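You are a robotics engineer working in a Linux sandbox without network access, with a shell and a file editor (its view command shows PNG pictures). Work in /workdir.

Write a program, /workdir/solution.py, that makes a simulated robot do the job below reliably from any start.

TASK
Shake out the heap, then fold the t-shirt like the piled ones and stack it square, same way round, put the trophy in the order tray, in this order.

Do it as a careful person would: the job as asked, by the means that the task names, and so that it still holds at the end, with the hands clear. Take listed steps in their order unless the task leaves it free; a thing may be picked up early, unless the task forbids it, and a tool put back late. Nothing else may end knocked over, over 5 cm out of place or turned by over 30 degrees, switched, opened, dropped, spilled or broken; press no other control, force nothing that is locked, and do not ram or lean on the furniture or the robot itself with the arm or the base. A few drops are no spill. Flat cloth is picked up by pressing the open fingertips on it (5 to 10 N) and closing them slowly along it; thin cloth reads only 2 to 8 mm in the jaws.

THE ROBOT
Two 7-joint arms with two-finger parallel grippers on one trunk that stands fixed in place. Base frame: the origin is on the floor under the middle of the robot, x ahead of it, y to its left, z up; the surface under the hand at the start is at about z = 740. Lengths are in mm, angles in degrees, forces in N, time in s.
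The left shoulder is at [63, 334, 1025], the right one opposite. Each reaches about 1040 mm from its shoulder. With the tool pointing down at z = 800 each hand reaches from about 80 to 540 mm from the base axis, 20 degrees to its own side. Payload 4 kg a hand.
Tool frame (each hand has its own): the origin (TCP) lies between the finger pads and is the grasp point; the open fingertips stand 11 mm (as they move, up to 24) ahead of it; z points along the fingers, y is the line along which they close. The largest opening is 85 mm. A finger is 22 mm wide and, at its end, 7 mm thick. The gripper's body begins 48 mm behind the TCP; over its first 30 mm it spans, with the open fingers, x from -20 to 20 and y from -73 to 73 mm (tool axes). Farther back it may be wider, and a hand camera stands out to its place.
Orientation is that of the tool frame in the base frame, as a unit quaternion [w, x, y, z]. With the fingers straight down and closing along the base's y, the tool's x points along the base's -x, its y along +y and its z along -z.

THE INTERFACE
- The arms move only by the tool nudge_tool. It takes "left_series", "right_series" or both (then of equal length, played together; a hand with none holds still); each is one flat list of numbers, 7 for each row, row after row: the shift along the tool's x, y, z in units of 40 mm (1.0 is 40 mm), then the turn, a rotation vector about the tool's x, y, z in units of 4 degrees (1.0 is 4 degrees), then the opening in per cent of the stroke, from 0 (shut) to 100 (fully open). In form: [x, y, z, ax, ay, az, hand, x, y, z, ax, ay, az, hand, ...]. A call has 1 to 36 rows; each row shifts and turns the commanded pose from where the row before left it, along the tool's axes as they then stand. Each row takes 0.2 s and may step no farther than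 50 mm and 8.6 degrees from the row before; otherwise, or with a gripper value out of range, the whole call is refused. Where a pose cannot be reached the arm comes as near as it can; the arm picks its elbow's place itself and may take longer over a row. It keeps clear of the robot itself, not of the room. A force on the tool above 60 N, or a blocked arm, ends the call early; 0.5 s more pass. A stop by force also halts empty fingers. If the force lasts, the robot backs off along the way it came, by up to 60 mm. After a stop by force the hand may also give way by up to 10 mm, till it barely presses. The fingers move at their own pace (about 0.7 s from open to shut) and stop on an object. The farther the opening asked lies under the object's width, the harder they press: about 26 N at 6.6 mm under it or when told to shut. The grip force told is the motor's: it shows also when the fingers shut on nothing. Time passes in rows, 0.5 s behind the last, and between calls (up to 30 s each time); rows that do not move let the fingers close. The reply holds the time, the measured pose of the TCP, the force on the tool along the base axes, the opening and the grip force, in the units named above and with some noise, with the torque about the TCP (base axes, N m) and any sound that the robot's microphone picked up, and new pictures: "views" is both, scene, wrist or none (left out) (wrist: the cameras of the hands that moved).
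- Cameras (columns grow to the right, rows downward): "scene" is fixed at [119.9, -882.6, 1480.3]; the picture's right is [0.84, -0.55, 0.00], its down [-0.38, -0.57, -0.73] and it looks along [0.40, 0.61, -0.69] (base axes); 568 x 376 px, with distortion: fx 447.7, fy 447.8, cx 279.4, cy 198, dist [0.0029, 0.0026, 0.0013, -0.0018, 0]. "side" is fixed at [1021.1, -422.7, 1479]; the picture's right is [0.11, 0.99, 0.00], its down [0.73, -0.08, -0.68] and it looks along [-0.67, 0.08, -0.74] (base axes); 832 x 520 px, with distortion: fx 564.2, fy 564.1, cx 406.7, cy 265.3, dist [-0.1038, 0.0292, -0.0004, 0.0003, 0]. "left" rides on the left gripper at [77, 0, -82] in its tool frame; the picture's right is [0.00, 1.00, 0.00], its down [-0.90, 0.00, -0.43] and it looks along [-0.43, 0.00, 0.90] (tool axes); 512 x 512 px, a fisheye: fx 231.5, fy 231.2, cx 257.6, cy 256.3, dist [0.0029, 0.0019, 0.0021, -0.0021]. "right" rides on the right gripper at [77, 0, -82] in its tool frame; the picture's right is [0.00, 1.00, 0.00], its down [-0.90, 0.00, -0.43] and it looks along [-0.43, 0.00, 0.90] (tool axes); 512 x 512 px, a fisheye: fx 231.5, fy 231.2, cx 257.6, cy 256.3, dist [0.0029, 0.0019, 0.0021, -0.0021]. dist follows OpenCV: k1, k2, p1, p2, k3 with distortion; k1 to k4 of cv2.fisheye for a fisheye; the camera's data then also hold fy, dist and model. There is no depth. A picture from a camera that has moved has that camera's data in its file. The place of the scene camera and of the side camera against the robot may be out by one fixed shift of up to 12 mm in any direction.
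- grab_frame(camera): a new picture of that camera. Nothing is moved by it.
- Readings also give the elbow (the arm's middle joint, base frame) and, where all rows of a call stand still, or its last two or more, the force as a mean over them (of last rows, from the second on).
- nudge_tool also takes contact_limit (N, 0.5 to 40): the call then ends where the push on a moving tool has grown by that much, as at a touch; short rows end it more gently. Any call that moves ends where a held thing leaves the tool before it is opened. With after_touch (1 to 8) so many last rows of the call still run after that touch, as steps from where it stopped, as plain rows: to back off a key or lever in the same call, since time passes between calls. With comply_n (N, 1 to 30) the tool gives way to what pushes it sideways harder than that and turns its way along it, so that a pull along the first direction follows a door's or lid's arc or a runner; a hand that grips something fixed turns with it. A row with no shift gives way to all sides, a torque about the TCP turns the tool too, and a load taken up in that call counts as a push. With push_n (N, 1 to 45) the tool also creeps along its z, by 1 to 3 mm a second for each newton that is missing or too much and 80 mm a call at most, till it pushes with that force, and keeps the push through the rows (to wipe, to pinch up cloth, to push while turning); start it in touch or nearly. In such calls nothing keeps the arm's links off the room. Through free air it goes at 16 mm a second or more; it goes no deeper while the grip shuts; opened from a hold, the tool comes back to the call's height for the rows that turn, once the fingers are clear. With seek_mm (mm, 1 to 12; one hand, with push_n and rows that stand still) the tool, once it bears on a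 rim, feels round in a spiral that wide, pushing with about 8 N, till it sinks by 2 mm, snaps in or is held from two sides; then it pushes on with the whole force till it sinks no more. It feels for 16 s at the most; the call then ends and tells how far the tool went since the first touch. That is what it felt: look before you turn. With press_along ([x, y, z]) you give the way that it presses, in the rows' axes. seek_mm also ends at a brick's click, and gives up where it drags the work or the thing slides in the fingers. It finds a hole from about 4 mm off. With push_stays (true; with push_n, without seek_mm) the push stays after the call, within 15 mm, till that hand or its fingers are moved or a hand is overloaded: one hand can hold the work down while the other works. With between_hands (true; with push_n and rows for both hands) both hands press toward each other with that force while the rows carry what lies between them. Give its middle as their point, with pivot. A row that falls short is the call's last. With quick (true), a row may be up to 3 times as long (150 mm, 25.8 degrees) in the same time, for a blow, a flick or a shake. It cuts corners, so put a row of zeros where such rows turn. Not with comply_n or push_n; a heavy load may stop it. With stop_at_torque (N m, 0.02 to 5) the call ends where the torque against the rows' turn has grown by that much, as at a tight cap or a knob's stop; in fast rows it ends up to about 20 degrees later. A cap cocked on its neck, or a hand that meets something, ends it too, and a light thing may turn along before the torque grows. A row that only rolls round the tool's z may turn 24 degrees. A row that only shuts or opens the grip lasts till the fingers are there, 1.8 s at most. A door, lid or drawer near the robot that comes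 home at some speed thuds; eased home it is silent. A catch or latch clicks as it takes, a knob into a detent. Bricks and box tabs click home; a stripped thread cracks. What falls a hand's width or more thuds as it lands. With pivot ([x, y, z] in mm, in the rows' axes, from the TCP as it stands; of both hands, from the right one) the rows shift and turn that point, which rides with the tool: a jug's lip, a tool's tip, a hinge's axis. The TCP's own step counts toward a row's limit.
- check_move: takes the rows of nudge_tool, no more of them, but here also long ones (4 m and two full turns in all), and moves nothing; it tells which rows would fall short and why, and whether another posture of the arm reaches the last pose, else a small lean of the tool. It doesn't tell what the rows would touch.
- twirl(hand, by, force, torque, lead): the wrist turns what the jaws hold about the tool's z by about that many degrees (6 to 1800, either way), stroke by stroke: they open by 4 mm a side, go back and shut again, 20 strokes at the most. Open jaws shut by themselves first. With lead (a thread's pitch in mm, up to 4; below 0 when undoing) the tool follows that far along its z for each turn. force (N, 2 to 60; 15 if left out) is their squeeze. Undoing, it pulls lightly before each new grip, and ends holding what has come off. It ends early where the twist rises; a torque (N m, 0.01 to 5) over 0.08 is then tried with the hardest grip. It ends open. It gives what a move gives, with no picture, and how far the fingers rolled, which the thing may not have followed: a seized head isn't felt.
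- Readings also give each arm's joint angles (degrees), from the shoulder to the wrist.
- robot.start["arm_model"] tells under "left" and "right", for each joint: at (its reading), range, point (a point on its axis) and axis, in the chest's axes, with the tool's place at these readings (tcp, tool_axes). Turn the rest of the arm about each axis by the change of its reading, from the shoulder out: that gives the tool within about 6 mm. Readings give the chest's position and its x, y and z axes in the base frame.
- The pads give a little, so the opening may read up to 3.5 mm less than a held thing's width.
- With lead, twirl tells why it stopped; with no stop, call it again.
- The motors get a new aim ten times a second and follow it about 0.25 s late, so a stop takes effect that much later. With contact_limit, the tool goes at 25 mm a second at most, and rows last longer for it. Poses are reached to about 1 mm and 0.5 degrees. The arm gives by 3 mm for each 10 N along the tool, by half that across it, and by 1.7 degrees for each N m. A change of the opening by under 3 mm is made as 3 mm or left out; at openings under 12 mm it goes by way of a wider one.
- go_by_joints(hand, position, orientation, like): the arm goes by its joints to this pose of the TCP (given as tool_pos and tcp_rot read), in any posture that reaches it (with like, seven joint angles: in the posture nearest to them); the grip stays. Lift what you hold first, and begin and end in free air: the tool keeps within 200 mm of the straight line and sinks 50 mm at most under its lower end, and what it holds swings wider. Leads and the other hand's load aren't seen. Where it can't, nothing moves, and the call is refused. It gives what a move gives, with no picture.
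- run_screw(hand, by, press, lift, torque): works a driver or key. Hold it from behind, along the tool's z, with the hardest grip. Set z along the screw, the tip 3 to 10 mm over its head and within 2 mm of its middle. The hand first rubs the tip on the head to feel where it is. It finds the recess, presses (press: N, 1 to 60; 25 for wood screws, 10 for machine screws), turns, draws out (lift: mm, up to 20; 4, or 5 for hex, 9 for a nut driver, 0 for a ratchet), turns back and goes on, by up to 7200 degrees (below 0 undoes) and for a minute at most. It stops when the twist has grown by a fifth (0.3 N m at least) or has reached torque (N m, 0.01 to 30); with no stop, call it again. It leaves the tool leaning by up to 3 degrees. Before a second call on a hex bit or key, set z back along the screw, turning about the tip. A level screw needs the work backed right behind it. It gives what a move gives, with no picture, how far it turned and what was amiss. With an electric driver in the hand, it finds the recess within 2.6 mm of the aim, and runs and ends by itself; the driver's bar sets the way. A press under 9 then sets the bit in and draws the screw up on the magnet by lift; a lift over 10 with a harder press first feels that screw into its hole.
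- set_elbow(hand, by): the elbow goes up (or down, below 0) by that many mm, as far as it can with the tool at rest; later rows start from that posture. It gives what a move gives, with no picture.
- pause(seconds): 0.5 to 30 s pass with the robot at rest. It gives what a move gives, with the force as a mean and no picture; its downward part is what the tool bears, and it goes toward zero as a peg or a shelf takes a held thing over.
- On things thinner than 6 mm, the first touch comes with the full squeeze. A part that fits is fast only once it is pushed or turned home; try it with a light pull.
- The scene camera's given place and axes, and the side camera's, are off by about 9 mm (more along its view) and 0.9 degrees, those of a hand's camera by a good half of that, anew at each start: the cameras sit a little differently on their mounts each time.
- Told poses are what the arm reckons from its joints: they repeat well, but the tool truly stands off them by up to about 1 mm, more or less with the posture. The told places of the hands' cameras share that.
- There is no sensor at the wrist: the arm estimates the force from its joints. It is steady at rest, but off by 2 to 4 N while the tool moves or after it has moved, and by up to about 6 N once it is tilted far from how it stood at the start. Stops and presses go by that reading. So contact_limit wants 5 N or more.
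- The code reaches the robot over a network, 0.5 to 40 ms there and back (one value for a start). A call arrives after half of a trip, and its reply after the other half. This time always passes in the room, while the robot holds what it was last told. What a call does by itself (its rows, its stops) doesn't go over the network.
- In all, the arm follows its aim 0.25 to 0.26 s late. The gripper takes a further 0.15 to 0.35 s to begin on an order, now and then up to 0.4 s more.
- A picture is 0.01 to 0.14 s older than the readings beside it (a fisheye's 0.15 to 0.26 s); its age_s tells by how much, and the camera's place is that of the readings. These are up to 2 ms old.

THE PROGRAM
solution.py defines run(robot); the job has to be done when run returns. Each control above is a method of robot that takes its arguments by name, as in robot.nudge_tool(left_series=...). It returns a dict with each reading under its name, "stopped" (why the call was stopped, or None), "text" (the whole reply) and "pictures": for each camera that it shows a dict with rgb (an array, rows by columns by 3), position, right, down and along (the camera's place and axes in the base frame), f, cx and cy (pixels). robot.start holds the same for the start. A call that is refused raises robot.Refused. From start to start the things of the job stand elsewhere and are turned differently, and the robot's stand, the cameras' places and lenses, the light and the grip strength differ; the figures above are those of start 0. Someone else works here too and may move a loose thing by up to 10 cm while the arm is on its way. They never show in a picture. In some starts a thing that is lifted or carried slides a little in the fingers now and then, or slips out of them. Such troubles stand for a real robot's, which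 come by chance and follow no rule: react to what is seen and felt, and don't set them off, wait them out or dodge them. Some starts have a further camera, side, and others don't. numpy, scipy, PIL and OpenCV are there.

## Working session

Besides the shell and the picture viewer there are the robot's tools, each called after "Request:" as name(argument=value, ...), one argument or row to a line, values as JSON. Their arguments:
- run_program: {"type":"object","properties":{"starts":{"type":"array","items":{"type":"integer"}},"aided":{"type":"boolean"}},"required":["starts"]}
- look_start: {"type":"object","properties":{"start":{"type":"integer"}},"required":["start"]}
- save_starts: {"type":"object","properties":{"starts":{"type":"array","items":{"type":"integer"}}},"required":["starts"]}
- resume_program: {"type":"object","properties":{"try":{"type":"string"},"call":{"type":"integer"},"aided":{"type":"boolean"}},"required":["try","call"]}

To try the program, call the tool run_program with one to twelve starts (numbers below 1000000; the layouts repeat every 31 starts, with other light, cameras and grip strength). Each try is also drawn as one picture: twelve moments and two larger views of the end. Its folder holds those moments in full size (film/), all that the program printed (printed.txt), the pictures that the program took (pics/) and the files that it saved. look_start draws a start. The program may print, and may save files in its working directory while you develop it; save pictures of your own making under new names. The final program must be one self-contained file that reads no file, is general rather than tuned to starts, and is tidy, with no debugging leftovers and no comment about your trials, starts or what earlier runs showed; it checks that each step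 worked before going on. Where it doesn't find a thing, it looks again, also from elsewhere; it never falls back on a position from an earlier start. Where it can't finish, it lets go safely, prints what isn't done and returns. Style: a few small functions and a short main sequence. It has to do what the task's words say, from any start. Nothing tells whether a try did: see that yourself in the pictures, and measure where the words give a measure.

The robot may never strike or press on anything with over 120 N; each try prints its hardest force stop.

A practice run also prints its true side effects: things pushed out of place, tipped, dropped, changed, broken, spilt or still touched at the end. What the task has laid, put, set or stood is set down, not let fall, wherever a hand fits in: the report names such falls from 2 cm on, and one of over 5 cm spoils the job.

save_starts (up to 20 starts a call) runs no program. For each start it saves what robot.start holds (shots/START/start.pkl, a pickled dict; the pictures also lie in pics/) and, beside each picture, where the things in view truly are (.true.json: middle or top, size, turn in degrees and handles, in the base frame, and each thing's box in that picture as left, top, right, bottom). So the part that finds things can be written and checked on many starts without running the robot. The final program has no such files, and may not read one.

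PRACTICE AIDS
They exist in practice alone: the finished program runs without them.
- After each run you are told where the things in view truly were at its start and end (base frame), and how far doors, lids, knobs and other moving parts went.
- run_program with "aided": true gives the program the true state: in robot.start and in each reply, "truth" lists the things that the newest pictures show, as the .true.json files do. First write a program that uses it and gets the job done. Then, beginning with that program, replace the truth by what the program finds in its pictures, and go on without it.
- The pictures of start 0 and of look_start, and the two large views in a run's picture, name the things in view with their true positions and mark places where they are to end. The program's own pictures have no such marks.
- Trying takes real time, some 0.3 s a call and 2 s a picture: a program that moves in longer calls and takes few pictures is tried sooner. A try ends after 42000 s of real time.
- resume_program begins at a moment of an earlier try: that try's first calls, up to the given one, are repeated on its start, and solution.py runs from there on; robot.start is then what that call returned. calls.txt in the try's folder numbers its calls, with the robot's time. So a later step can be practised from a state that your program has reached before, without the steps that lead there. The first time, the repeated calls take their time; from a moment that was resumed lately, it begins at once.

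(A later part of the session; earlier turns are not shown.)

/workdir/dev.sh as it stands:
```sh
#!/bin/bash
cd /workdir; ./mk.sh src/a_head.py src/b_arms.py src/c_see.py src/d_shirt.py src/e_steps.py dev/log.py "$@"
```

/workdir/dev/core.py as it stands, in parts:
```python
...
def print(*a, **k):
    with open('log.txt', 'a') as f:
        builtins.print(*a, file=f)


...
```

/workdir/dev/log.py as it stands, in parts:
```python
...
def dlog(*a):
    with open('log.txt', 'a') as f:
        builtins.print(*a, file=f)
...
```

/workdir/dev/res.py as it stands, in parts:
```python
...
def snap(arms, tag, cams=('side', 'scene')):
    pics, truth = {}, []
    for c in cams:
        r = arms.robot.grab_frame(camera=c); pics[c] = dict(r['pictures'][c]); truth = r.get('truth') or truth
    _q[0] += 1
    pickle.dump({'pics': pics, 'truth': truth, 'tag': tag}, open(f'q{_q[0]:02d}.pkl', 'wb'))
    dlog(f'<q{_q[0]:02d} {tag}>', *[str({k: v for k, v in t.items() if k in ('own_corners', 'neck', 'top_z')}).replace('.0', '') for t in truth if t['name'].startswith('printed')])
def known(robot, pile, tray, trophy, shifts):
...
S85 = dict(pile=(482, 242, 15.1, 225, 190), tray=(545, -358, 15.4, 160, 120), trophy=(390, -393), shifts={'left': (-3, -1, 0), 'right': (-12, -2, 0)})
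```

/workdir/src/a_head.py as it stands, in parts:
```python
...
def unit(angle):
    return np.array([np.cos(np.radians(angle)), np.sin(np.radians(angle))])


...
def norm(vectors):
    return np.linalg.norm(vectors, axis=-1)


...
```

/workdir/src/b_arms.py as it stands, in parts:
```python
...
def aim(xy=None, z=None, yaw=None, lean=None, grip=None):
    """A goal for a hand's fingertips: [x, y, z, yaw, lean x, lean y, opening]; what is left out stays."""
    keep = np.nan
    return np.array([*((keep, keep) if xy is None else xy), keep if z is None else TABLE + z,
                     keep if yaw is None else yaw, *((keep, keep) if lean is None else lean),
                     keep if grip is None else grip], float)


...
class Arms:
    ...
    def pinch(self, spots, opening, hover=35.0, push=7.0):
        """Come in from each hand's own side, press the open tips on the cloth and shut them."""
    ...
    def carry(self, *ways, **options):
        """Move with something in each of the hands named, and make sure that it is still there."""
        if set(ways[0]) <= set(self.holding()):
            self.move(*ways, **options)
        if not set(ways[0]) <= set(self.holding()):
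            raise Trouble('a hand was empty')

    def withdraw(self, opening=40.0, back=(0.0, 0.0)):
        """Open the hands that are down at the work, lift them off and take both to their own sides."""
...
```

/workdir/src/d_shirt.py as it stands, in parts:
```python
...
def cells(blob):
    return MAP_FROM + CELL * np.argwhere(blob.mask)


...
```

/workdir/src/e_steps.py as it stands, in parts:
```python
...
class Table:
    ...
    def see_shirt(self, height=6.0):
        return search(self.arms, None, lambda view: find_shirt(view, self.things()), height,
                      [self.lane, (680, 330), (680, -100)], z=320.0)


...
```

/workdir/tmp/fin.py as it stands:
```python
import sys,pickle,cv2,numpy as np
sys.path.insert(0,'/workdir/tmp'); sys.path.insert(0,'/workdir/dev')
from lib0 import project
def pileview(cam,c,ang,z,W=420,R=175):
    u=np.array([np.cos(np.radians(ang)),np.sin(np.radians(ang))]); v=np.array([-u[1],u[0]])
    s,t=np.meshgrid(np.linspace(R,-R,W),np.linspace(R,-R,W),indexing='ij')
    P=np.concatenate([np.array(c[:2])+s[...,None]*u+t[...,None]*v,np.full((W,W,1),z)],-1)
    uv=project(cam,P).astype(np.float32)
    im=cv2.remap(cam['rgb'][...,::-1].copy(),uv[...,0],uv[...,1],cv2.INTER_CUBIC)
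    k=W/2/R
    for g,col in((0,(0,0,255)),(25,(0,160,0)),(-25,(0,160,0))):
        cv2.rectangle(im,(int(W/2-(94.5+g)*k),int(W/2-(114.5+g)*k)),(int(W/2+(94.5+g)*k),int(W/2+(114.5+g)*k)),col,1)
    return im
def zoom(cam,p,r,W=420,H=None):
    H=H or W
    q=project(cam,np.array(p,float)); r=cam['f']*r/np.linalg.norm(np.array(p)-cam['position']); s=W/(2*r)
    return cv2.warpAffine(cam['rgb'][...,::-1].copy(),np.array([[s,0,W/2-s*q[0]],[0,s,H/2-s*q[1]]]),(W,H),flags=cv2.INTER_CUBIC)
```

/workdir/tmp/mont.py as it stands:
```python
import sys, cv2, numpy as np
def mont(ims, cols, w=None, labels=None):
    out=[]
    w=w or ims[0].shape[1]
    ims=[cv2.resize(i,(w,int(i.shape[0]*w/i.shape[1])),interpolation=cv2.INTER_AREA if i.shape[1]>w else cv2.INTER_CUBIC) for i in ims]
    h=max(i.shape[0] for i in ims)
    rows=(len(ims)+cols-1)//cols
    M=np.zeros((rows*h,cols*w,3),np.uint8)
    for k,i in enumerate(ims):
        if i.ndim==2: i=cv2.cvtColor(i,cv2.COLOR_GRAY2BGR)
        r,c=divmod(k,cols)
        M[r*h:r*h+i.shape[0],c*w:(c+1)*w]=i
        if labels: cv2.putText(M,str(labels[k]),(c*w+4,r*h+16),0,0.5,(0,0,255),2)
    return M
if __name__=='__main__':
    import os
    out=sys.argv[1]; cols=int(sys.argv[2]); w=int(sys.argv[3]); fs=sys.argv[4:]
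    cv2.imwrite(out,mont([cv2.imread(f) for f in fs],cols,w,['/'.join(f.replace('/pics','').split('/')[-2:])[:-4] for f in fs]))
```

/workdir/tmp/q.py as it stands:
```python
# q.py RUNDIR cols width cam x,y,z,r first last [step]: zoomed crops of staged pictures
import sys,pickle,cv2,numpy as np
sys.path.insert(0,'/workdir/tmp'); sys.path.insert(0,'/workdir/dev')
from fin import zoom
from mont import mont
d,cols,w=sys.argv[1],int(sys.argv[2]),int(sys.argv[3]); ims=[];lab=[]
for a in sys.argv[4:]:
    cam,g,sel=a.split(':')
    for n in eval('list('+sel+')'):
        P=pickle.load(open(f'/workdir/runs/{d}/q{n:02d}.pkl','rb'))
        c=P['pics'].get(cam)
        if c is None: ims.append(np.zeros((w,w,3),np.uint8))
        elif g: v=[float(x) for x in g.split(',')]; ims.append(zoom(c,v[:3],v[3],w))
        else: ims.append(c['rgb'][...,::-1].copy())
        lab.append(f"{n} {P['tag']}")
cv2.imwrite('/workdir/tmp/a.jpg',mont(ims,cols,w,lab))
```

View /workdir/tmp/a.jpg

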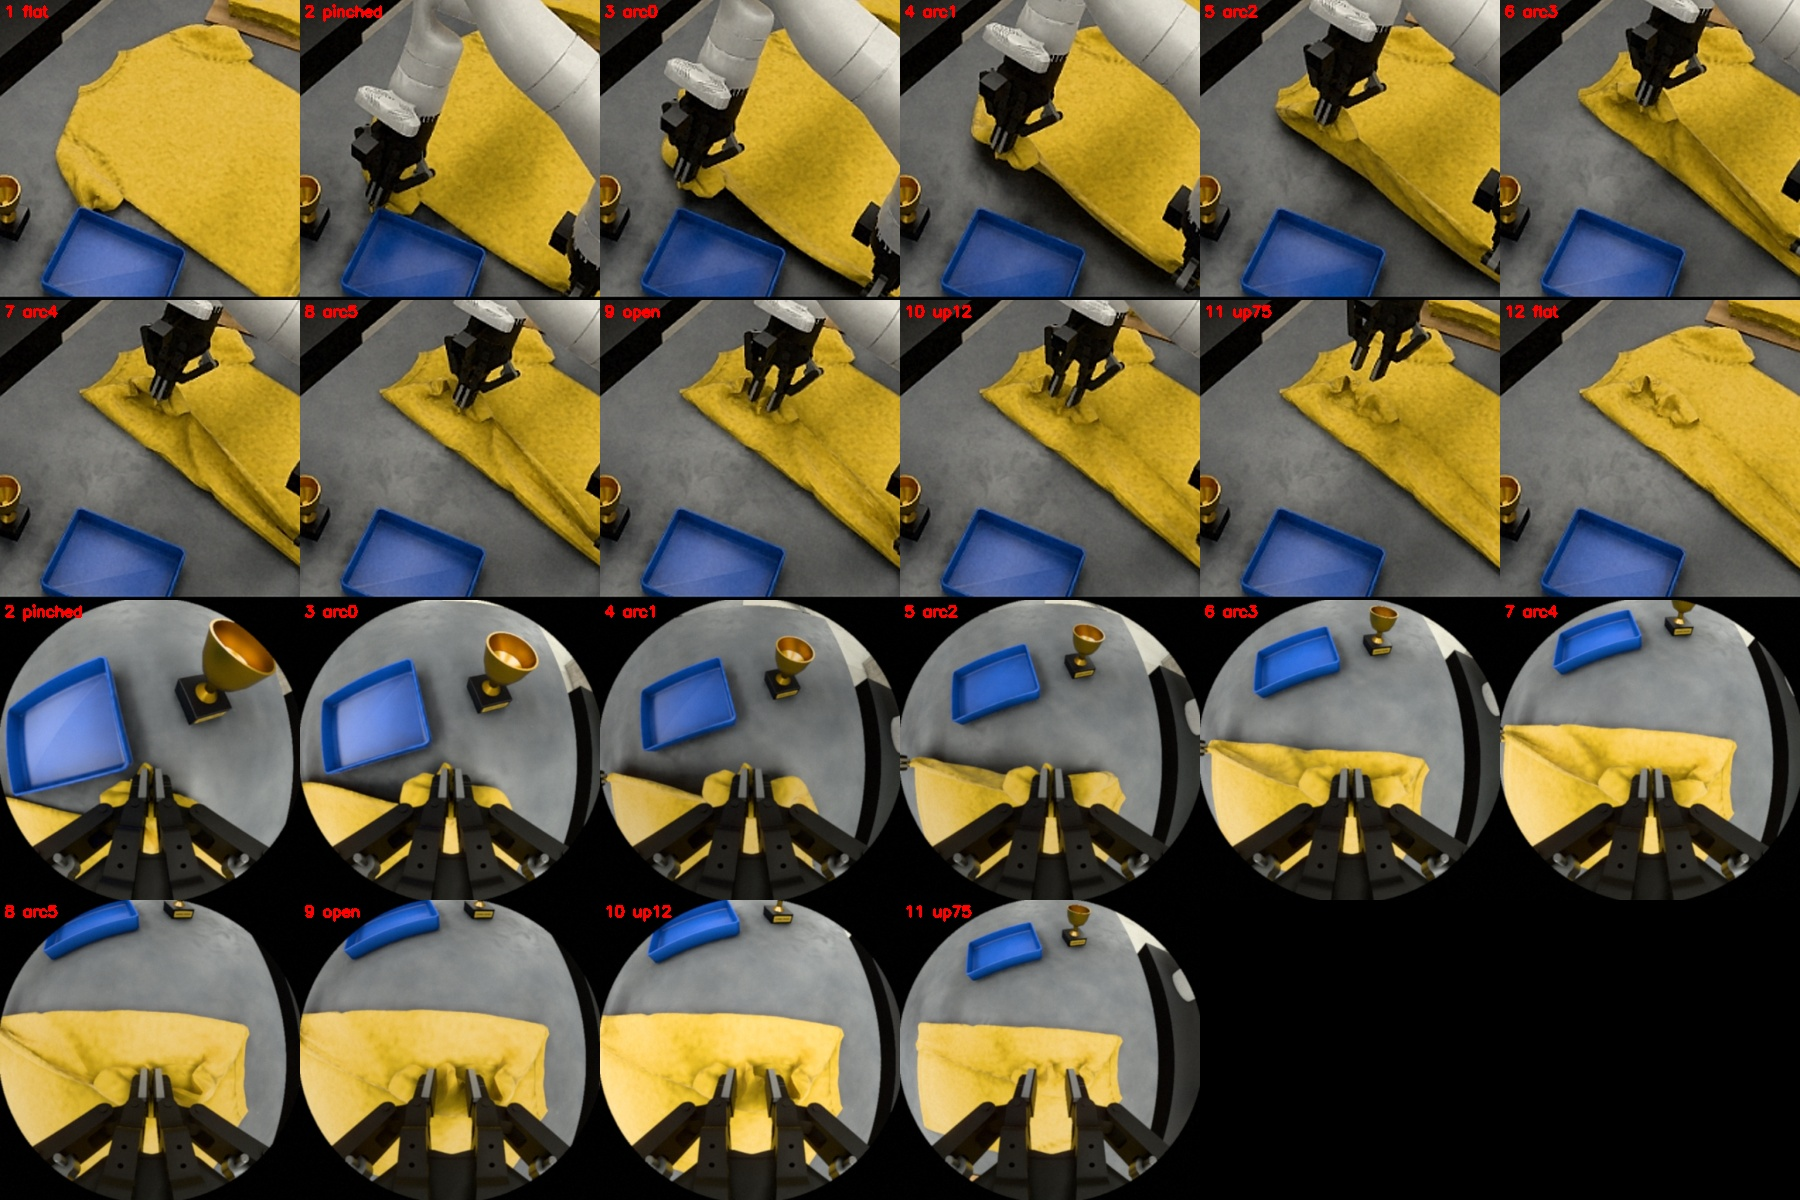

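```bash
cd /workdir && python3 - <<'E'
import pickle,glob,cv2,numpy as np,sys,json
sys.path.insert(0,'tmp'); sys.path.insert(0,'dev')
from fin import zoom
from mont import mont
ims=[];lab=[]
for r,s in [('018',105),('018',85),('018',53),('018',77),('018',52),('018',92),('018',95),('017',46),('017',61),('017',74),('017',94)]:
    d=f'runs/{r}_start{s}'; ps=sorted(glob.glob(d+'/p[0-9]*.pkl'))
    P=pickle.load(open(ps[-1],'rb'))
    t=[t for t in P['truth'] if t['name'].startswith('printed')]
    print(s,[{k:v for k,v in x.items() if k not in('name','box')} for x in t])
im=cv2.imread('runs/018_start95/film/11_'+sorted(glob.glob('runs/018_start95/film/11_*'))[0].split('11_')[1]); print(im.shape)
im=cv2.imread('runs/018_start95/film.png'); print(im.shape)
E
ls runs/018_start95/film runs/018_start95/pics | head -30
```

```text
105 [{'centre': [489.0, 273.0, 802.0], 'corners': [[598.0, 358.0, 791.0], [386.0, 354.0, 807.0], [407.0, 179.0, 801.0], [628.0, 210.0, 779.0]], 'top_z': 826.0, 'own_corners': [[543.0, 351.0, 792.0], [567.0, 179.0, 785.0], [525.0, 239.0, 801.0], [530.0, 322.0, 800.0]], 'lies_open': 0.3, 'neck': [613.0, 261.0, 783.0]}]
85 [{'centre': [487.0, 240.0, 798.0], 'corners': [[569.0, 359.0, 781.0], [366.0, 309.0, 801.0], [475.0, 92.0, 767.0], [624.0, 154.0, 764.0]], 'top_z': 828.0, 'own_corners': [[454.0, 328.0, 749.0], [524.0, 149.0, 756.0], [561.0, 217.0, 800.0], [498.0, 321.0, 799.0]], 'lies_open': 0.36, 'neck': [587.0, 265.0, 789.0]}]
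53 [{'centre': [491.0, 256.0, 806.0], 'corners': [[590.0, 349.0, 789.0], [391.0, 306.0, 794.0], [433.0, 162.0, 809.0], [637.0, 223.0, 785.0]], 'top_z': 836.0, 'own_corners': [[517.0, 351.0, 796.0], [568.0, 227.0, 790.0], [514.0, 227.0, 816.0], [519.0, 279.0, 812.0]], 'lies_open': 0.25, 'neck': [615.0, 273.0, 789.0]}]
77 [{'centre': [517.0, 175.0, 803.0], 'corners': [[631.0, 260.0, 789.0], [428.0, 260.0, 802.0], [428.0, 90.0, 794.0], [625.0, 86.0, 795.0]], 'top_z': 830.0, 'own_corners': [[556.0, 265.0, 765.0], [574.0, 107.0, 791.0], [526.0, 158.0, 818.0], [571.0, 252.0, 792.0]], 'lies_open': 0.31, 'neck': [633.0, 111.0, 786.0]}]
52 [{'centre': [450.0, 147.0, 804.0], 'corners': [[369.0, 246.0, 793.0], [347.0, 77.0, 815.0], [581.0, 60.0, 773.0], [587.0, 194.0, 791.0]], 'top_z': 828.0, 'own_corners': [[497.0, 194.0, 791.0], [498.0, 75.0, 792.0], [481.0, 101.0, 803.0], [511.0, 190.0, 792.0]], 'lies_open': 0.29, 'neck': [586.0, 98.0, 774.0]}]
92 [{'centre': [408.0, 161.0, 802.0], 'corners': [[505.0, 251.0, 803.0], [303.0, 253.0, 812.0], [322.0, 80.0, 795.0], [519.0, 42.0, 775.0]], 'top_z': 824.0, 'own_corners': [[454.0, 242.0, 796.0], [404.0, 103.0, 789.0], [460.0, 77.0, 791.0], [428.0, 178.0, 800.0]], 'lies_open': 0.32, 'neck': [532.0, 189.0, 783.0]}]
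95 [{'centre': [426.0, 171.0, 805.0], 'corners': [[537.0, 247.0, 798.0], [325.0, 243.0, 805.0], [344.0, 86.0, 815.0], [555.0, 96.0, 785.0]], 'top_z': 828.0, 'own_corners': [[493.0, 242.0, 793.0], [498.0, 128.0, 789.0], [424.0, 150.0, 814.0], [452.0, 204.0, 799.0]], 'lies_open': 0.27, 'neck': [542.0, 149.0, 789.0]}]
46 [{'centre': [738.0, 430.0, 772.0], 'corners': [[792.0, 524.0, 742.0], [632.0, 370.0, 743.0], [677.0, 335.0, 744.0], [860.0, 465.0, 748.0]], 'top_z': 851.0, 'own_corners': [[734.0, 351.0, 741.0], [734.0, 424.0, 741.0], [841.0, 469.0, 741.0], [656.0, 383.0, 741.0]], 'lies_open': 0.21, 'neck': [769.0, 511.0, 745.0]}]
61 [{'centre': [568.0, 416.0, 772.0], 'corners': [[610.0, 516.0, 742.0], [469.0, 343.0, 743.0], [518.0, 314.0, 744.0], [685.0, 465.0, 748.0]], 'top_z': 851.0, 'own_corners': [[573.0, 337.0, 741.0], [564.0, 409.0, 741.0], [666.0, 467.0, 741.0], [492.0, 360.0, 741.0]], 'lies_open': 0.21, 'neck': [589.0, 500.0, 745.0]}]
74 [{'centre': [724.0, 499.0, 772.0], 'corners': [[765.0, 599.0, 742.0], [626.0, 425.0, 743.0], [675.0, 397.0, 744.0], [840.0, 549.0, 748.0]], 'top_z': 851.0, 'own_corners': [[730.0, 420.0, 741.0], [720.0, 492.0, 741.0], [821.0, 551.0, 741.0], [648.0, 442.0, 741.0]], 'lies_open': 0.21, 'neck': [744.0, 583.0, 745.0]}]
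94 [{'centre': [679.0, 358.0, 772.0], 'corners': [[715.0, 460.0, 742.0], [584.0, 281.0, 743.0], [635.0, 254.0, 744.0], [793.0, 414.0, 748.0]], 'top_z': 851.0, 'own_corners': [[689.0, 280.0, 741.0], [675.0, 351.0, 741.0], [773.0, 415.0, 741.0], [606.0, 298.0, 741.0]], 'lies_open': 0.2, 'neck': [695.0, 444.0, 745.0]}]
(400, 640, 3)
(1000, 1280, 3)
runs/018_start95/film:
00_0s.png
01_26s.png
02_57s.png
03_92s.png
04_112s.png
05_140s.png
06_172s.png
07_206s.png
08_243s.png
09_308s.png
10_362s.png
11_409s.png

runs/018_start95/pics:
000_left.json
000_left.png
000_right.json
000_right.png
000_scene.json
000_scene.png
000_side.json
000_side.png
006_left.json
006_left.png
009_left.json
009_left.png
013_left.json
013_left.png
017_left.json
```

View /workdir/runs/018_start95/film.png

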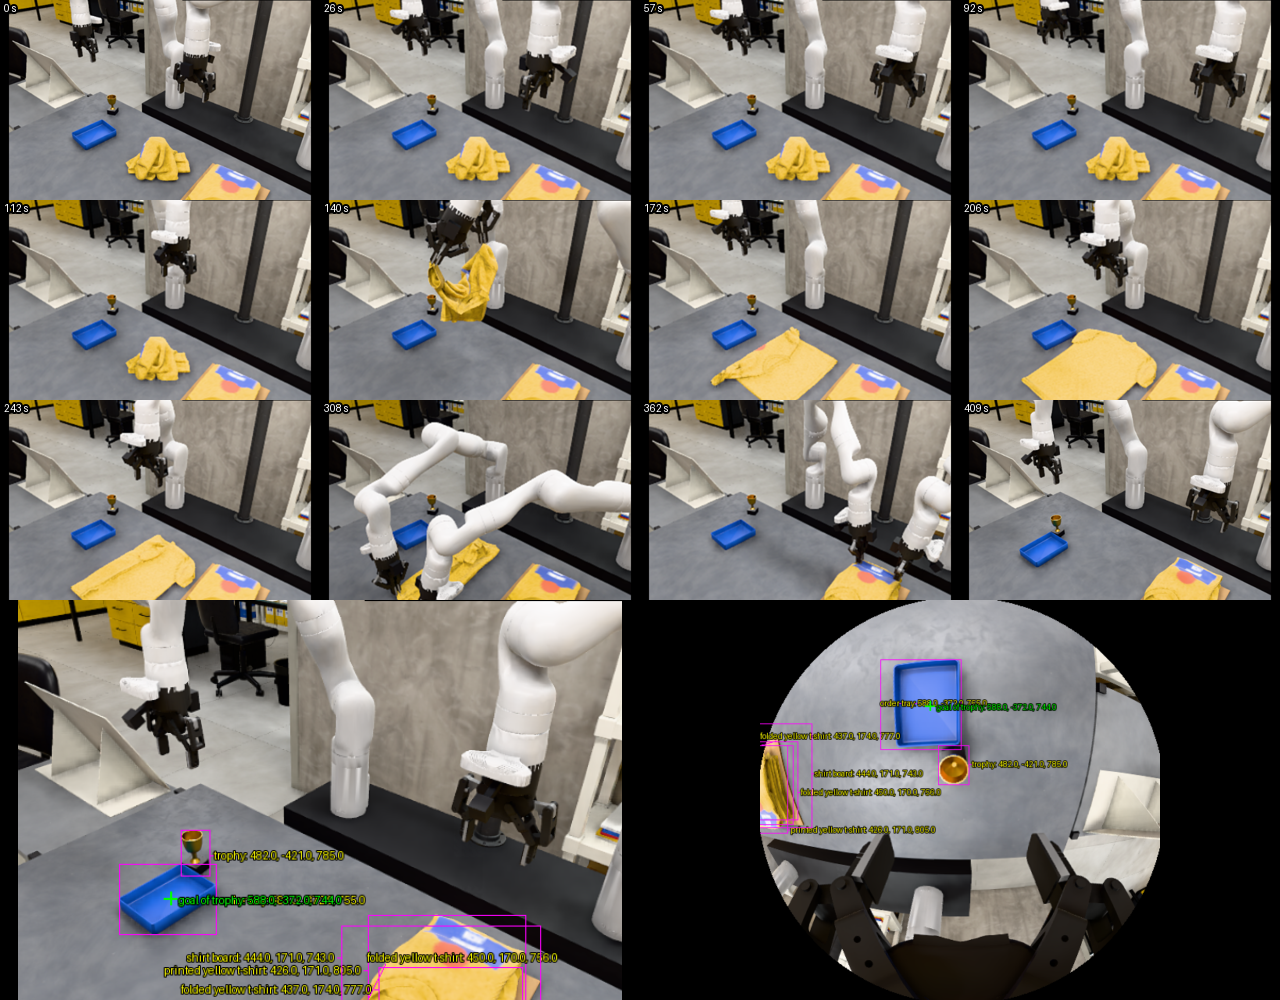

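```bash
cd /workdir && tail -22 runs/018_start95/log.txt | cut -c1-210 | head -18; grep -A3 "== fold_across" runs/018_start{105,85,53,77,52,92,95,125}/log.txt | grep -o "find_shirt.*box [^{]*" | head -8; grep -A6 "== fold_across" runs/018_start{105,85,53,77,52,92,95,125}/log.txt | grep "pinch 5r" | grep -o "\[[0-9,-]*\] F[^ ]* w[0-9.]*" | tr '\n' ' '; tail -14 runs/018_start125/log.txt | cut -c1-220 | head -5
cat > dev/r2.py <<'E'
def turn_in(arms, table, side, place, inset, slack, frame_, stage=False):
    collar, u, v = frame_; v = side * v
    shirt = table.see_shirt()
    along, out = ((cells(shirt) - collar) @ np.array([u, v]).T).T
    edge = np.argmax(out - 2.0 * np.abs(along - place))
    start = collar + along[edge] * u + (out[edge] - inset) * v
    radius = out[edge] - inset - slack - 94
    hand = 'left' if start[1] > 0 else 'right'
    dlog('turn_in', side, place, 'edge', round(along[edge]), round(out[edge]), 'radius', round(radius))
    arms.pinch({hand: aim(start, 6, 180, (0, 0))}, 33)
    arc = [{hand: aim(start - radius * (1 - np.cos(np.pi * t)) * v, 10 + 6 * t + 0.6 * radius * np.sin(np.pi * t))} for t in np.linspace(0, 1, 7)[1:]]
    snap(arms, 'pinched', ('side', 'scene', hand))
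    arms.carry(*arc[:3], pace=30.0)
    snap(arms, 'mid', ('side', 'scene', hand))
    arms.carry(*arc[3:], pace=30.0)
    snap(arms, 'end', ('side', 'scene', hand))
    arms.withdraw(30)
    snap(arms, 'off', ('side', 'scene', hand))
def _run(robot):
    arms, table = known(robot, **S85)
    F = np.array([312.0, -104.0]), unit(0), unit(90)
    turn_in(arms, table, -1, 92, 12, 6, F)
    turn_in(arms, table, -1, 408, 10, 4, F)
    turn_in(arms, table, 1, 408, 10, 4, F)
    turn_in(arms, table, 1, 100, 12, 6, F)
    table.see_shirt()
E
./dev.sh dev/res.py dev/r2.py
```

```text
[pinch 5r] t=354.3 real=3415  | l [511,-89,11] F[-2,3,9] w5.3 J[27,57,-25,74,20,48,-144] | r [512,-211,10] F[0,-2,9] w4.8 J[-2,44,-16,103,6,34,-104] | c128 sw22,12
[stack 21r] t=359.0 real=3638  | l [531,246,271] F[-1,-2,-2] w4.8 J[-13,26,-28,79,4,76,-108] | r [542,117,272] F[0,-1,-1] w4.8 J[34,50,-21,34,11,92,-132] | c135 sw15,20
[stack 14r] t=362.3 real=3842  | l [340,231,67] F[1,-1,1] w4.8 J[-11,23,-28,133,7,24,-115] | r [350,100,67] F[1,0,0] w4.8 J[39,40,-21,96,14,40,-151] | c138 sw12,15
[grip 1r] t=363.7 real=3923  | l [340,232,67] F[0,0,-1] w50.8 J[-12,23,-28,133,7,24,-115] | r [349,100,67] F[1,-1,-1] w50.8 J[39,40,-21,97,14,39,-151] | c138 sw12,15
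[withdraw 6r] t=365.4 real=3969  | l [340,321,180] F[0,-1,-1] w85.1 J[-34,6,-28,123,-6,53,-85] | r [351,12,180] F[1,0,-1] w84.7 J[26,24,-27,101,6,52,-139] | c315 sw4,12
== place_trophy
<p26 right t=381.2 real=3990>
    find_tray [ 502. -422.] 85.2 124x165 {'centre': [502.0, -423.0, 755.0], 'yaw': -95.0}
<p27 right t=385.4 real=3997>
    find_trophy [ 321. -508.] 1484.0 0.95 {'centre': [320.0, -508.0, 785.0], 'yaw': -67.0}
[place_trophy 6r] t=387.2 real=3999  | l [400,470,330] F[0,-1,0] w85.1 J[-67,14,-56,88,12,84,10] | r [322,-507,110] F[0,-1,0] w84.7 J[-45,17,-12,124,6,39,28] | c666 sw16,5
<p28 right t=388.3 real=4002>
    find_trophy [ 317. -510.] 1964.0 0.56 {'centre': [320.0, -508.0, 785.0], 'yaw': -67.0}
[place_trophy 2r] t=391.1 real=4005  | l [400,469,329] F[0,-1,0] w85.1 J[-67,14,-56,88,12,84,10] | r [320,-508,55] F[0,-1,0] w84.7 J[-42,25,-10,129,9,27,26] | c666 sw16,5
[grip 1r] t=392.6 real=4008  | l [400,470,329] F[0,-1,0] w85.1 J[-67,14,-56,88,12,84,10] | r [320,-508,56] F[1,-1,0] w43.1 J[-42,25,-10,129,9,27,26] | c666 sw16,5
[place_trophy 7r] t=395.0 real=4013  | l [400,470,329] F[-1,-1,-2] w85.1 J[-67,14,-56,88,12,84,10] | r [508,-418,81] F[2,4,19] w43.6 J[-19,34,-11,102,8,44,5] | c667 sw16,7
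[place_trophy 1r] t=396.3 real=4015 stopped in row 1 (right hand): the force on the tool changed by as much as was asked; the commanded pose now lies on the row's line, as far along as the tool got | l [400,469
[grip 1r] t=397.8 real=4017  | l [400,470,329] F[0,2,-2] w85.1 J[-67,14,-56,88,12,84,10] | r [507,-420,72] F[0,-1,-1] w85.1 J[-19,35,-10,102,8,43,4] | c667 sw16,7
find_shirt [552. -69.] area 73452.0 print 0.0 box [539. -67.] -2.1 438x194 
find_shirt [551. -97.] area 71436.0 print 0.0 box [ 537. -100.] 2.3 431x201 
find_shirt [ 549. -117.] area 63076.0 print 0.0 box [ 534. -110.] -0.4 434x179 
find_shirt [ 548. -150.] area 63436.0 print 0.0 box [ 533. -155.] -0.4 422x176 
find_shirt [ 551. -180.] area 64980.0 print 0.0 box [ 547. -179.] -3.7 422x178 
find_shirt [ 550. -190.] area 66704.0 print 0.0 box [ 535. -182.] -0.6 432x188 
find_shirt [ 537. -146.] area 72568.0 print 0.0 box [ 527. -145.] 1.7 442x183 
find_shirt [ 545. -259.] area 70340.0 print 0.0 box [ 535. -256.] -2.4 434x185 
[748,4,6] F[-2,2,8] w1.9 [739,-153,6] F[-1,-2,8] w3.6 [736,-11,6] F[-1,1,8] w3.2 [739,-174,6] F[-2,-2,8] w3.6 [738,-41,7] F[0,1,8] w2.0 [734,-182,4] F[-2,2,9] w7.3 [731,-87,7] F[-2,1,7] w2.5 [730,-226,6] F[-2,0,8] w6.5 [749,-122,8] F[-2,2,7] w1.6 [736,-263,7] F[-1,-2,8] w2.3 [739,-109,8] F[0,0,8] w1.7 [734,-260,4] F[0,-2,7] w3.1 [732,-68,6] F[-3,2,8] w2.4 [737,-212,5] F[-1,-2,8] w4.0 [743,-192,7] F[-3,2,7] w0.0 [734,-338,5] F[-4,0,8] w3.2   File "solution.py", line 671, in run
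    fold_across(arms, table)
    ~~~~~~~~~~~^^^^^^^^^^^^^
  File "solution.py", line 715, in g
    r = f(*a, **k)
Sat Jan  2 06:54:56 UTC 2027
```

Request:
resume_program(
  try="018_start85",
  call=74,
  aided=true,
)

```text
start 85: the program ran to its end; ended at 321 s after 106 calls; force stops 0; side effects: none; picture: runs/020_start85/film.png
truly, at the start (base frame, mm): printed yellow t-shirt middle [457.0, -49.0, 772.0], its own corners (two of the hem, then the upper outer ends) [[536.0, -45.0, 741.0], [464.0, -54.0, 741.0], [408.0, 49.0, 741.0], [512.0, -126.0, 741.0]], the middle of its top edge [373.0, -27.0, 745.0], 20% lying open; trophy middle [390.0, -393.0, 785.0], turned -161.0 degrees; order tray top [545.0, -358.0, 744.0], turned -75.0 degrees; order tray middle [545.0, -358.0, 755.0], turned -75.0 degrees; folded yellow t-shirt middle [481.0, 242.0, 777.0], turned -75.0 degrees; folded yellow t-shirt middle [494.0, 243.0, 756.0], turned -77.0 degrees; shirt board middle [488.0, 240.0, 743.0], turned -76.0 degrees
truly, at the end (base frame, mm): printed yellow t-shirt middle [525.0, -101.0, 749.0], its own corners (two of the hem, then the upper outer ends) [[740.0, -62.0, 755.0], [713.0, -134.0, 764.0], [437.0, -140.0, 762.0], [458.0, -53.0, 764.0]], the middle of its top edge [327.0, -95.0, 743.0], 52% lying open; trophy middle [390.0, -393.0, 785.0], turned -161.0 degrees; order tray top [545.0, -358.0, 744.0], turned -75.0 degrees; folded yellow t-shirt middle [481.0, 242.0, 777.0], turned -75.0 degrees; folded yellow t-shirt middle [494.0, 243.0, 756.0], turned -77.0 degrees; order tray middle [545.0, -358.0, 755.0], turned -75.0 degrees; shirt board middle [488.0, 240.0, 743.0], turned -76.0 degrees
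```

```bash
cd /workdir; cut -c1-170 runs/020_start85/log.txt | grep -E 'turn_in |pinch 5r|<q' | grep -v '^\[turn' ; python3 tmp/s.py 020 5 360 85; cp tmp/a.jpg tmp/b.jpg; python3 tmp/q.py 020_start85 8 225 'side:530,-110,760,300:range(1,17)'; python3 -c "
import cv2,numpy as np
a,b=cv2.imread('/workdir/tmp/a.jpg'),cv2.imread('/workdir/tmp/b.jpg'); cv2.imwrite('/workdir/tmp/a.jpg',np.vstack([b,a]))"
```

```text
turn_in -1 92 edge 92 194 radius 82
[pinch 5r] t=219.1 real=81  | l [400,470,330] F[1,0,0] w85.1 J[-68,15,-59,88,13,84,9] | r [405,-284,3] F[0,1,6] w4.0 J[-5,36,-17,125,26,22,-32] | c667 sw18,11
<q01 pinched> {'top_z': 771, 'own_corners': [[735, 53, 743], [739, -260, 746], [438, -300, 748], [434, 74, 749]], 'neck': [322, -112, 742]}
<q02 mid> {'top_z': 815, 'own_corners': [[735, 53, 743], [736, -265, 746], [433, -224, 802], [434, 74, 749]], 'neck': [321, -110, 743]}
<q03 end> {'top_z': 774, 'own_corners': [[735, 53, 743], [707, -264, 748], [430, -143, 759], [434, 74, 749]], 'neck': [321, -109, 743]}
<q04 off> {'top_z': 774, 'own_corners': [[735, 53, 743], [709, -265, 745], [435, -143, 762], [434, 74, 749]], 'neck': [321, -109, 743]}
turn_in -1 408 edge 406 152 radius 44
[pinch 5r] t=244.8 real=364  | l [400,470,330] F[0,0,0] w85.1 J[-68,15,-59,88,13,84,9] | r [719,-245,3] F[-1,0,8] w3.6 J[9,64,5,51,-5,65,-5] | c662 sw18,-3
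<q05 pinched> {'top_z': 774, 'own_corners': [[741, 47, 744], [710, -251, 741], [435, -144, 762], [435, 74, 749]], 'neck': [321, -109, 743]}
<q06 mid> {'top_z': 796, 'own_corners': [[741, 47, 744], [703, -212, 770], [435, -143, 762], [435, 74, 749]], 'neck': [321, -109, 743]}
<q07 end> {'top_z': 780, 'own_corners': [[741, 47, 744], [704, -166, 751], [435, -143, 762], [435, 74, 749]], 'neck': [321, -109, 743]}
<q08 off> {'top_z': 776, 'own_corners': [[741, 47, 744], [710, -139, 766], [435, -143, 762], [435, 74, 749]], 'neck': [321, -109, 743]}
turn_in 1 408 edge 408 158 radius 50
[pinch 5r] t=266.3 real=546  | l [722,42,4] F[0,0,7] w2.3 J[25,72,6,31,-6,74,-21] | r [400,-470,330] F[0,0,-1] w84.8 J[-69,15,-60,88,13,84,8] | c598 sw-4,18
<q09 pinched> {'top_z': 777, 'own_corners': [[741, 51, 752], [711, -133, 765], [437, -143, 762], [435, 74, 749]], 'neck': [321, -109, 744]}
<q10 mid> {'top_z': 785, 'own_corners': [[739, 5, 785], [712, -133, 763], [437, -143, 762], [439, 73, 749]], 'neck': [322, -108, 744]}
<q11 end> {'top_z': 777, 'own_corners': [[741, -49, 767], [713, -134, 764], [438, -142, 762], [461, 68, 749]], 'neck': [326, -100, 742]}
<q12 off> {'top_z': 777, 'own_corners': [[743, -59, 759], [713, -134, 763], [438, -142, 762], [461, 69, 749]], 'neck': [326, -100, 742]}
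turn_in 1 100 edge 100 186 radius 74
[pinch 5r] t=293.5 real=730  | l [414,67,3] F[-1,0,7] w2.9 J[25,42,-17,108,21,32,-55] | r [400,-470,330] F[1,2,0] w84.8 J[-69,15,-60,88,13,84,9] | c537 sw12,18
<q13 pinched> {'top_z': 777, 'own_corners': [[742, -59, 757], [713, -134, 764], [437, -140, 762], [462, 77, 749]], 'neck': [327, -94, 742]}
<q14 mid> {'top_z': 810, 'own_corners': [[742, -59, 757], [713, -134, 764], [437, -140, 762], [450, 21, 777]], 'neck': [327, -95, 743]}
<q15 end> {'top_z': 779, 'own_corners': [[740, -62, 755], [713, -134, 764], [437, -140, 762], [461, -55, 759]], 'neck': [327, -95, 743]}
<q16 off> {'top_z': 777, 'own_corners': [[740, -62, 755], [713, -134, 764], [437, -140, 762], [458, -53, 764]], 'neck': [327, -95, 743]}
```

View /workdir/tmp/a.jpg

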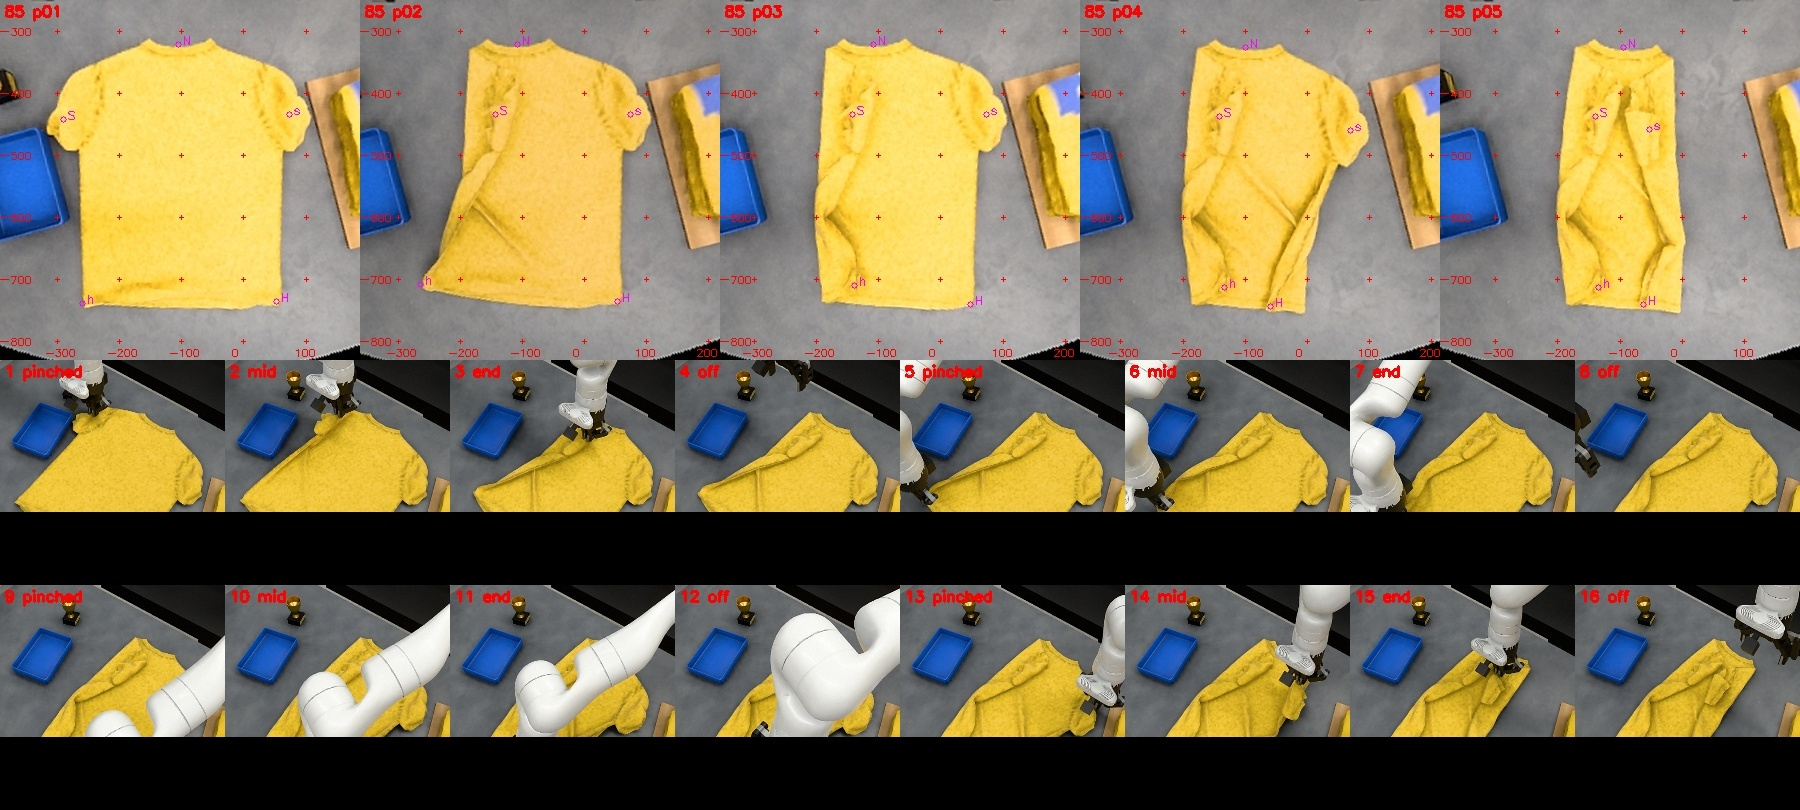

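```bash
cd /workdir && python3 - <<'E'
import pickle,glob,numpy as np
seen=set()
for p in sorted(glob.glob('runs/*/*.pkl')):
    try: P=pickle.load(open(p,'rb'))
    except Exception: continue
    for t in (P.get('truth') or []) if isinstance(P,dict) else []:
        if t['name'].startswith('printed') and t.get('lies_open',0)>0.88:
            c=np.array(t['own_corners']); key=(p.split('/')[1],tuple(c.round(-1).ravel()))
            if key in seen: continue
            seen.add(key)
            n=np.array(t['neck']); m=(c[0]+c[1])/2; u=(m-n)[:2]; u/=np.linalg.norm(u); v=np.array([-u[1],u[0]])
            print(p[5:-4],t['lies_open'],int(t['top_z']-740),[(int((s-n)[:2]@u),int((s-n)[:2]@v),int(s[2]-740)) for s in c[2:]],int(np.linalg.norm(m-n)))
E
```

```text
008_start31/e 0.94 27 [(121, -157, 1), (119, 176, 1)] 423
008_start62/e 0.95 29 [(114, -160, 1), (124, 162, 8)] 426
016_start310/p15 0.92 31 [(125, -167, 8), (62, 175, 16)] 414
016_start43/p21 0.9 33 [(97, -168, 1), (116, 178, 7)] 414
016_start54/p16 0.91 31 [(126, -147, 8), (110, 176, 10)] 410
016_start54/p20 0.94 24 [(84, -230, 6), (113, 161, 6)] 411
016_start54/p23 0.93 25 [(83, -225, 7), (91, 167, 6)] 417
016_start54/p27 0.89 33 [(104, -163, 7), (90, 159, 7)] 415
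016_start54/p31 0.91 26 [(102, -155, 7), (98, 162, 6)] 415
016_start64/p19 0.9 35 [(106, -149, 6), (107, 208, 3)] 405
016_start66/p16 0.93 30 [(120, -153, 12), (94, 227, 3)] 419
018_start105/p21 0.93 35 [(118, -182, 1), (111, 204, 1)] 417
018_start125/p18 0.91 32 [(110, -180, 7), (119, 149, 8)] 409
018_start40/p16 0.89 33 [(118, -157, 8), (111, 218, 7)] 397
018_start40/p18 0.91 33 [(129, 171, 6), (134, -169, 1)] 421
018_start40/p20 0.93 25 [(117, -156, 7), (140, 142, 1)] 419
018_start52/p19 0.89 28 [(110, -159, 7), (72, 217, 7)] 394
018_start53/p16 0.93 30 [(118, -150, 7), (110, 157, 7)] 418
018_start77/p24 0.9 29 [(105, -144, 1), (111, 204, 5)] 414
018_start85/p16 0.94 32 [(120, -184, 5), (114, 179, 9)] 416
018_start92/p18 0.93 28 [(110, -147, 7), (116, 167, 2)] 417
018_start95/p17 0.92 29 [(116, -162, 9), (120, 185, 9)] 419
019_start85/p01 0.94 32 [(120, -184, 5), (114, 179, 9)] 416
019_start85/q02 0.92 31 [(110, -188, 8), (118, 181, 9)] 412
019_start85/q03 0.91 52 [(107, -167, 39), (119, 180, 9)] 413
020_start85/p01 0.94 32 [(120, -184, 5), (114, 179, 9)] 416
020_start85/q01 0.94 31 [(112, -190, 8), (115, 183, 9)] 415
```

```bash
cd /workdir && python3 - <<'E'
import pickle,glob,cv2,numpy as np,sys
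sys.path.insert(0,'tmp'); sys.path.insert(0,'dev')
from fin import zoom,pileview
from mont import mont
ims=[]
for s,p in ((105,'p02'),(92,'p02')):
    P=pickle.load(open(f'runs/018_start{s}/{p}.pkl','rb')); T=[t for t in P['truth'] if t['name'].startswith('folded') and t['centre'][2]>765][0]
    ims.append(pileview(P['pics']['left'],T['centre'],T['yaw']+90,783,520,150))
P=pickle.load(open('runs/019_start85/q14.pkl','rb')); ims.append(cv2.resize(P['pics']['right']['rgb'][...,::-1].copy(),(520,520)))
cv2.imwrite('tmp/a.jpg',np.hstack(ims))
E
```

```text
(no output)
```

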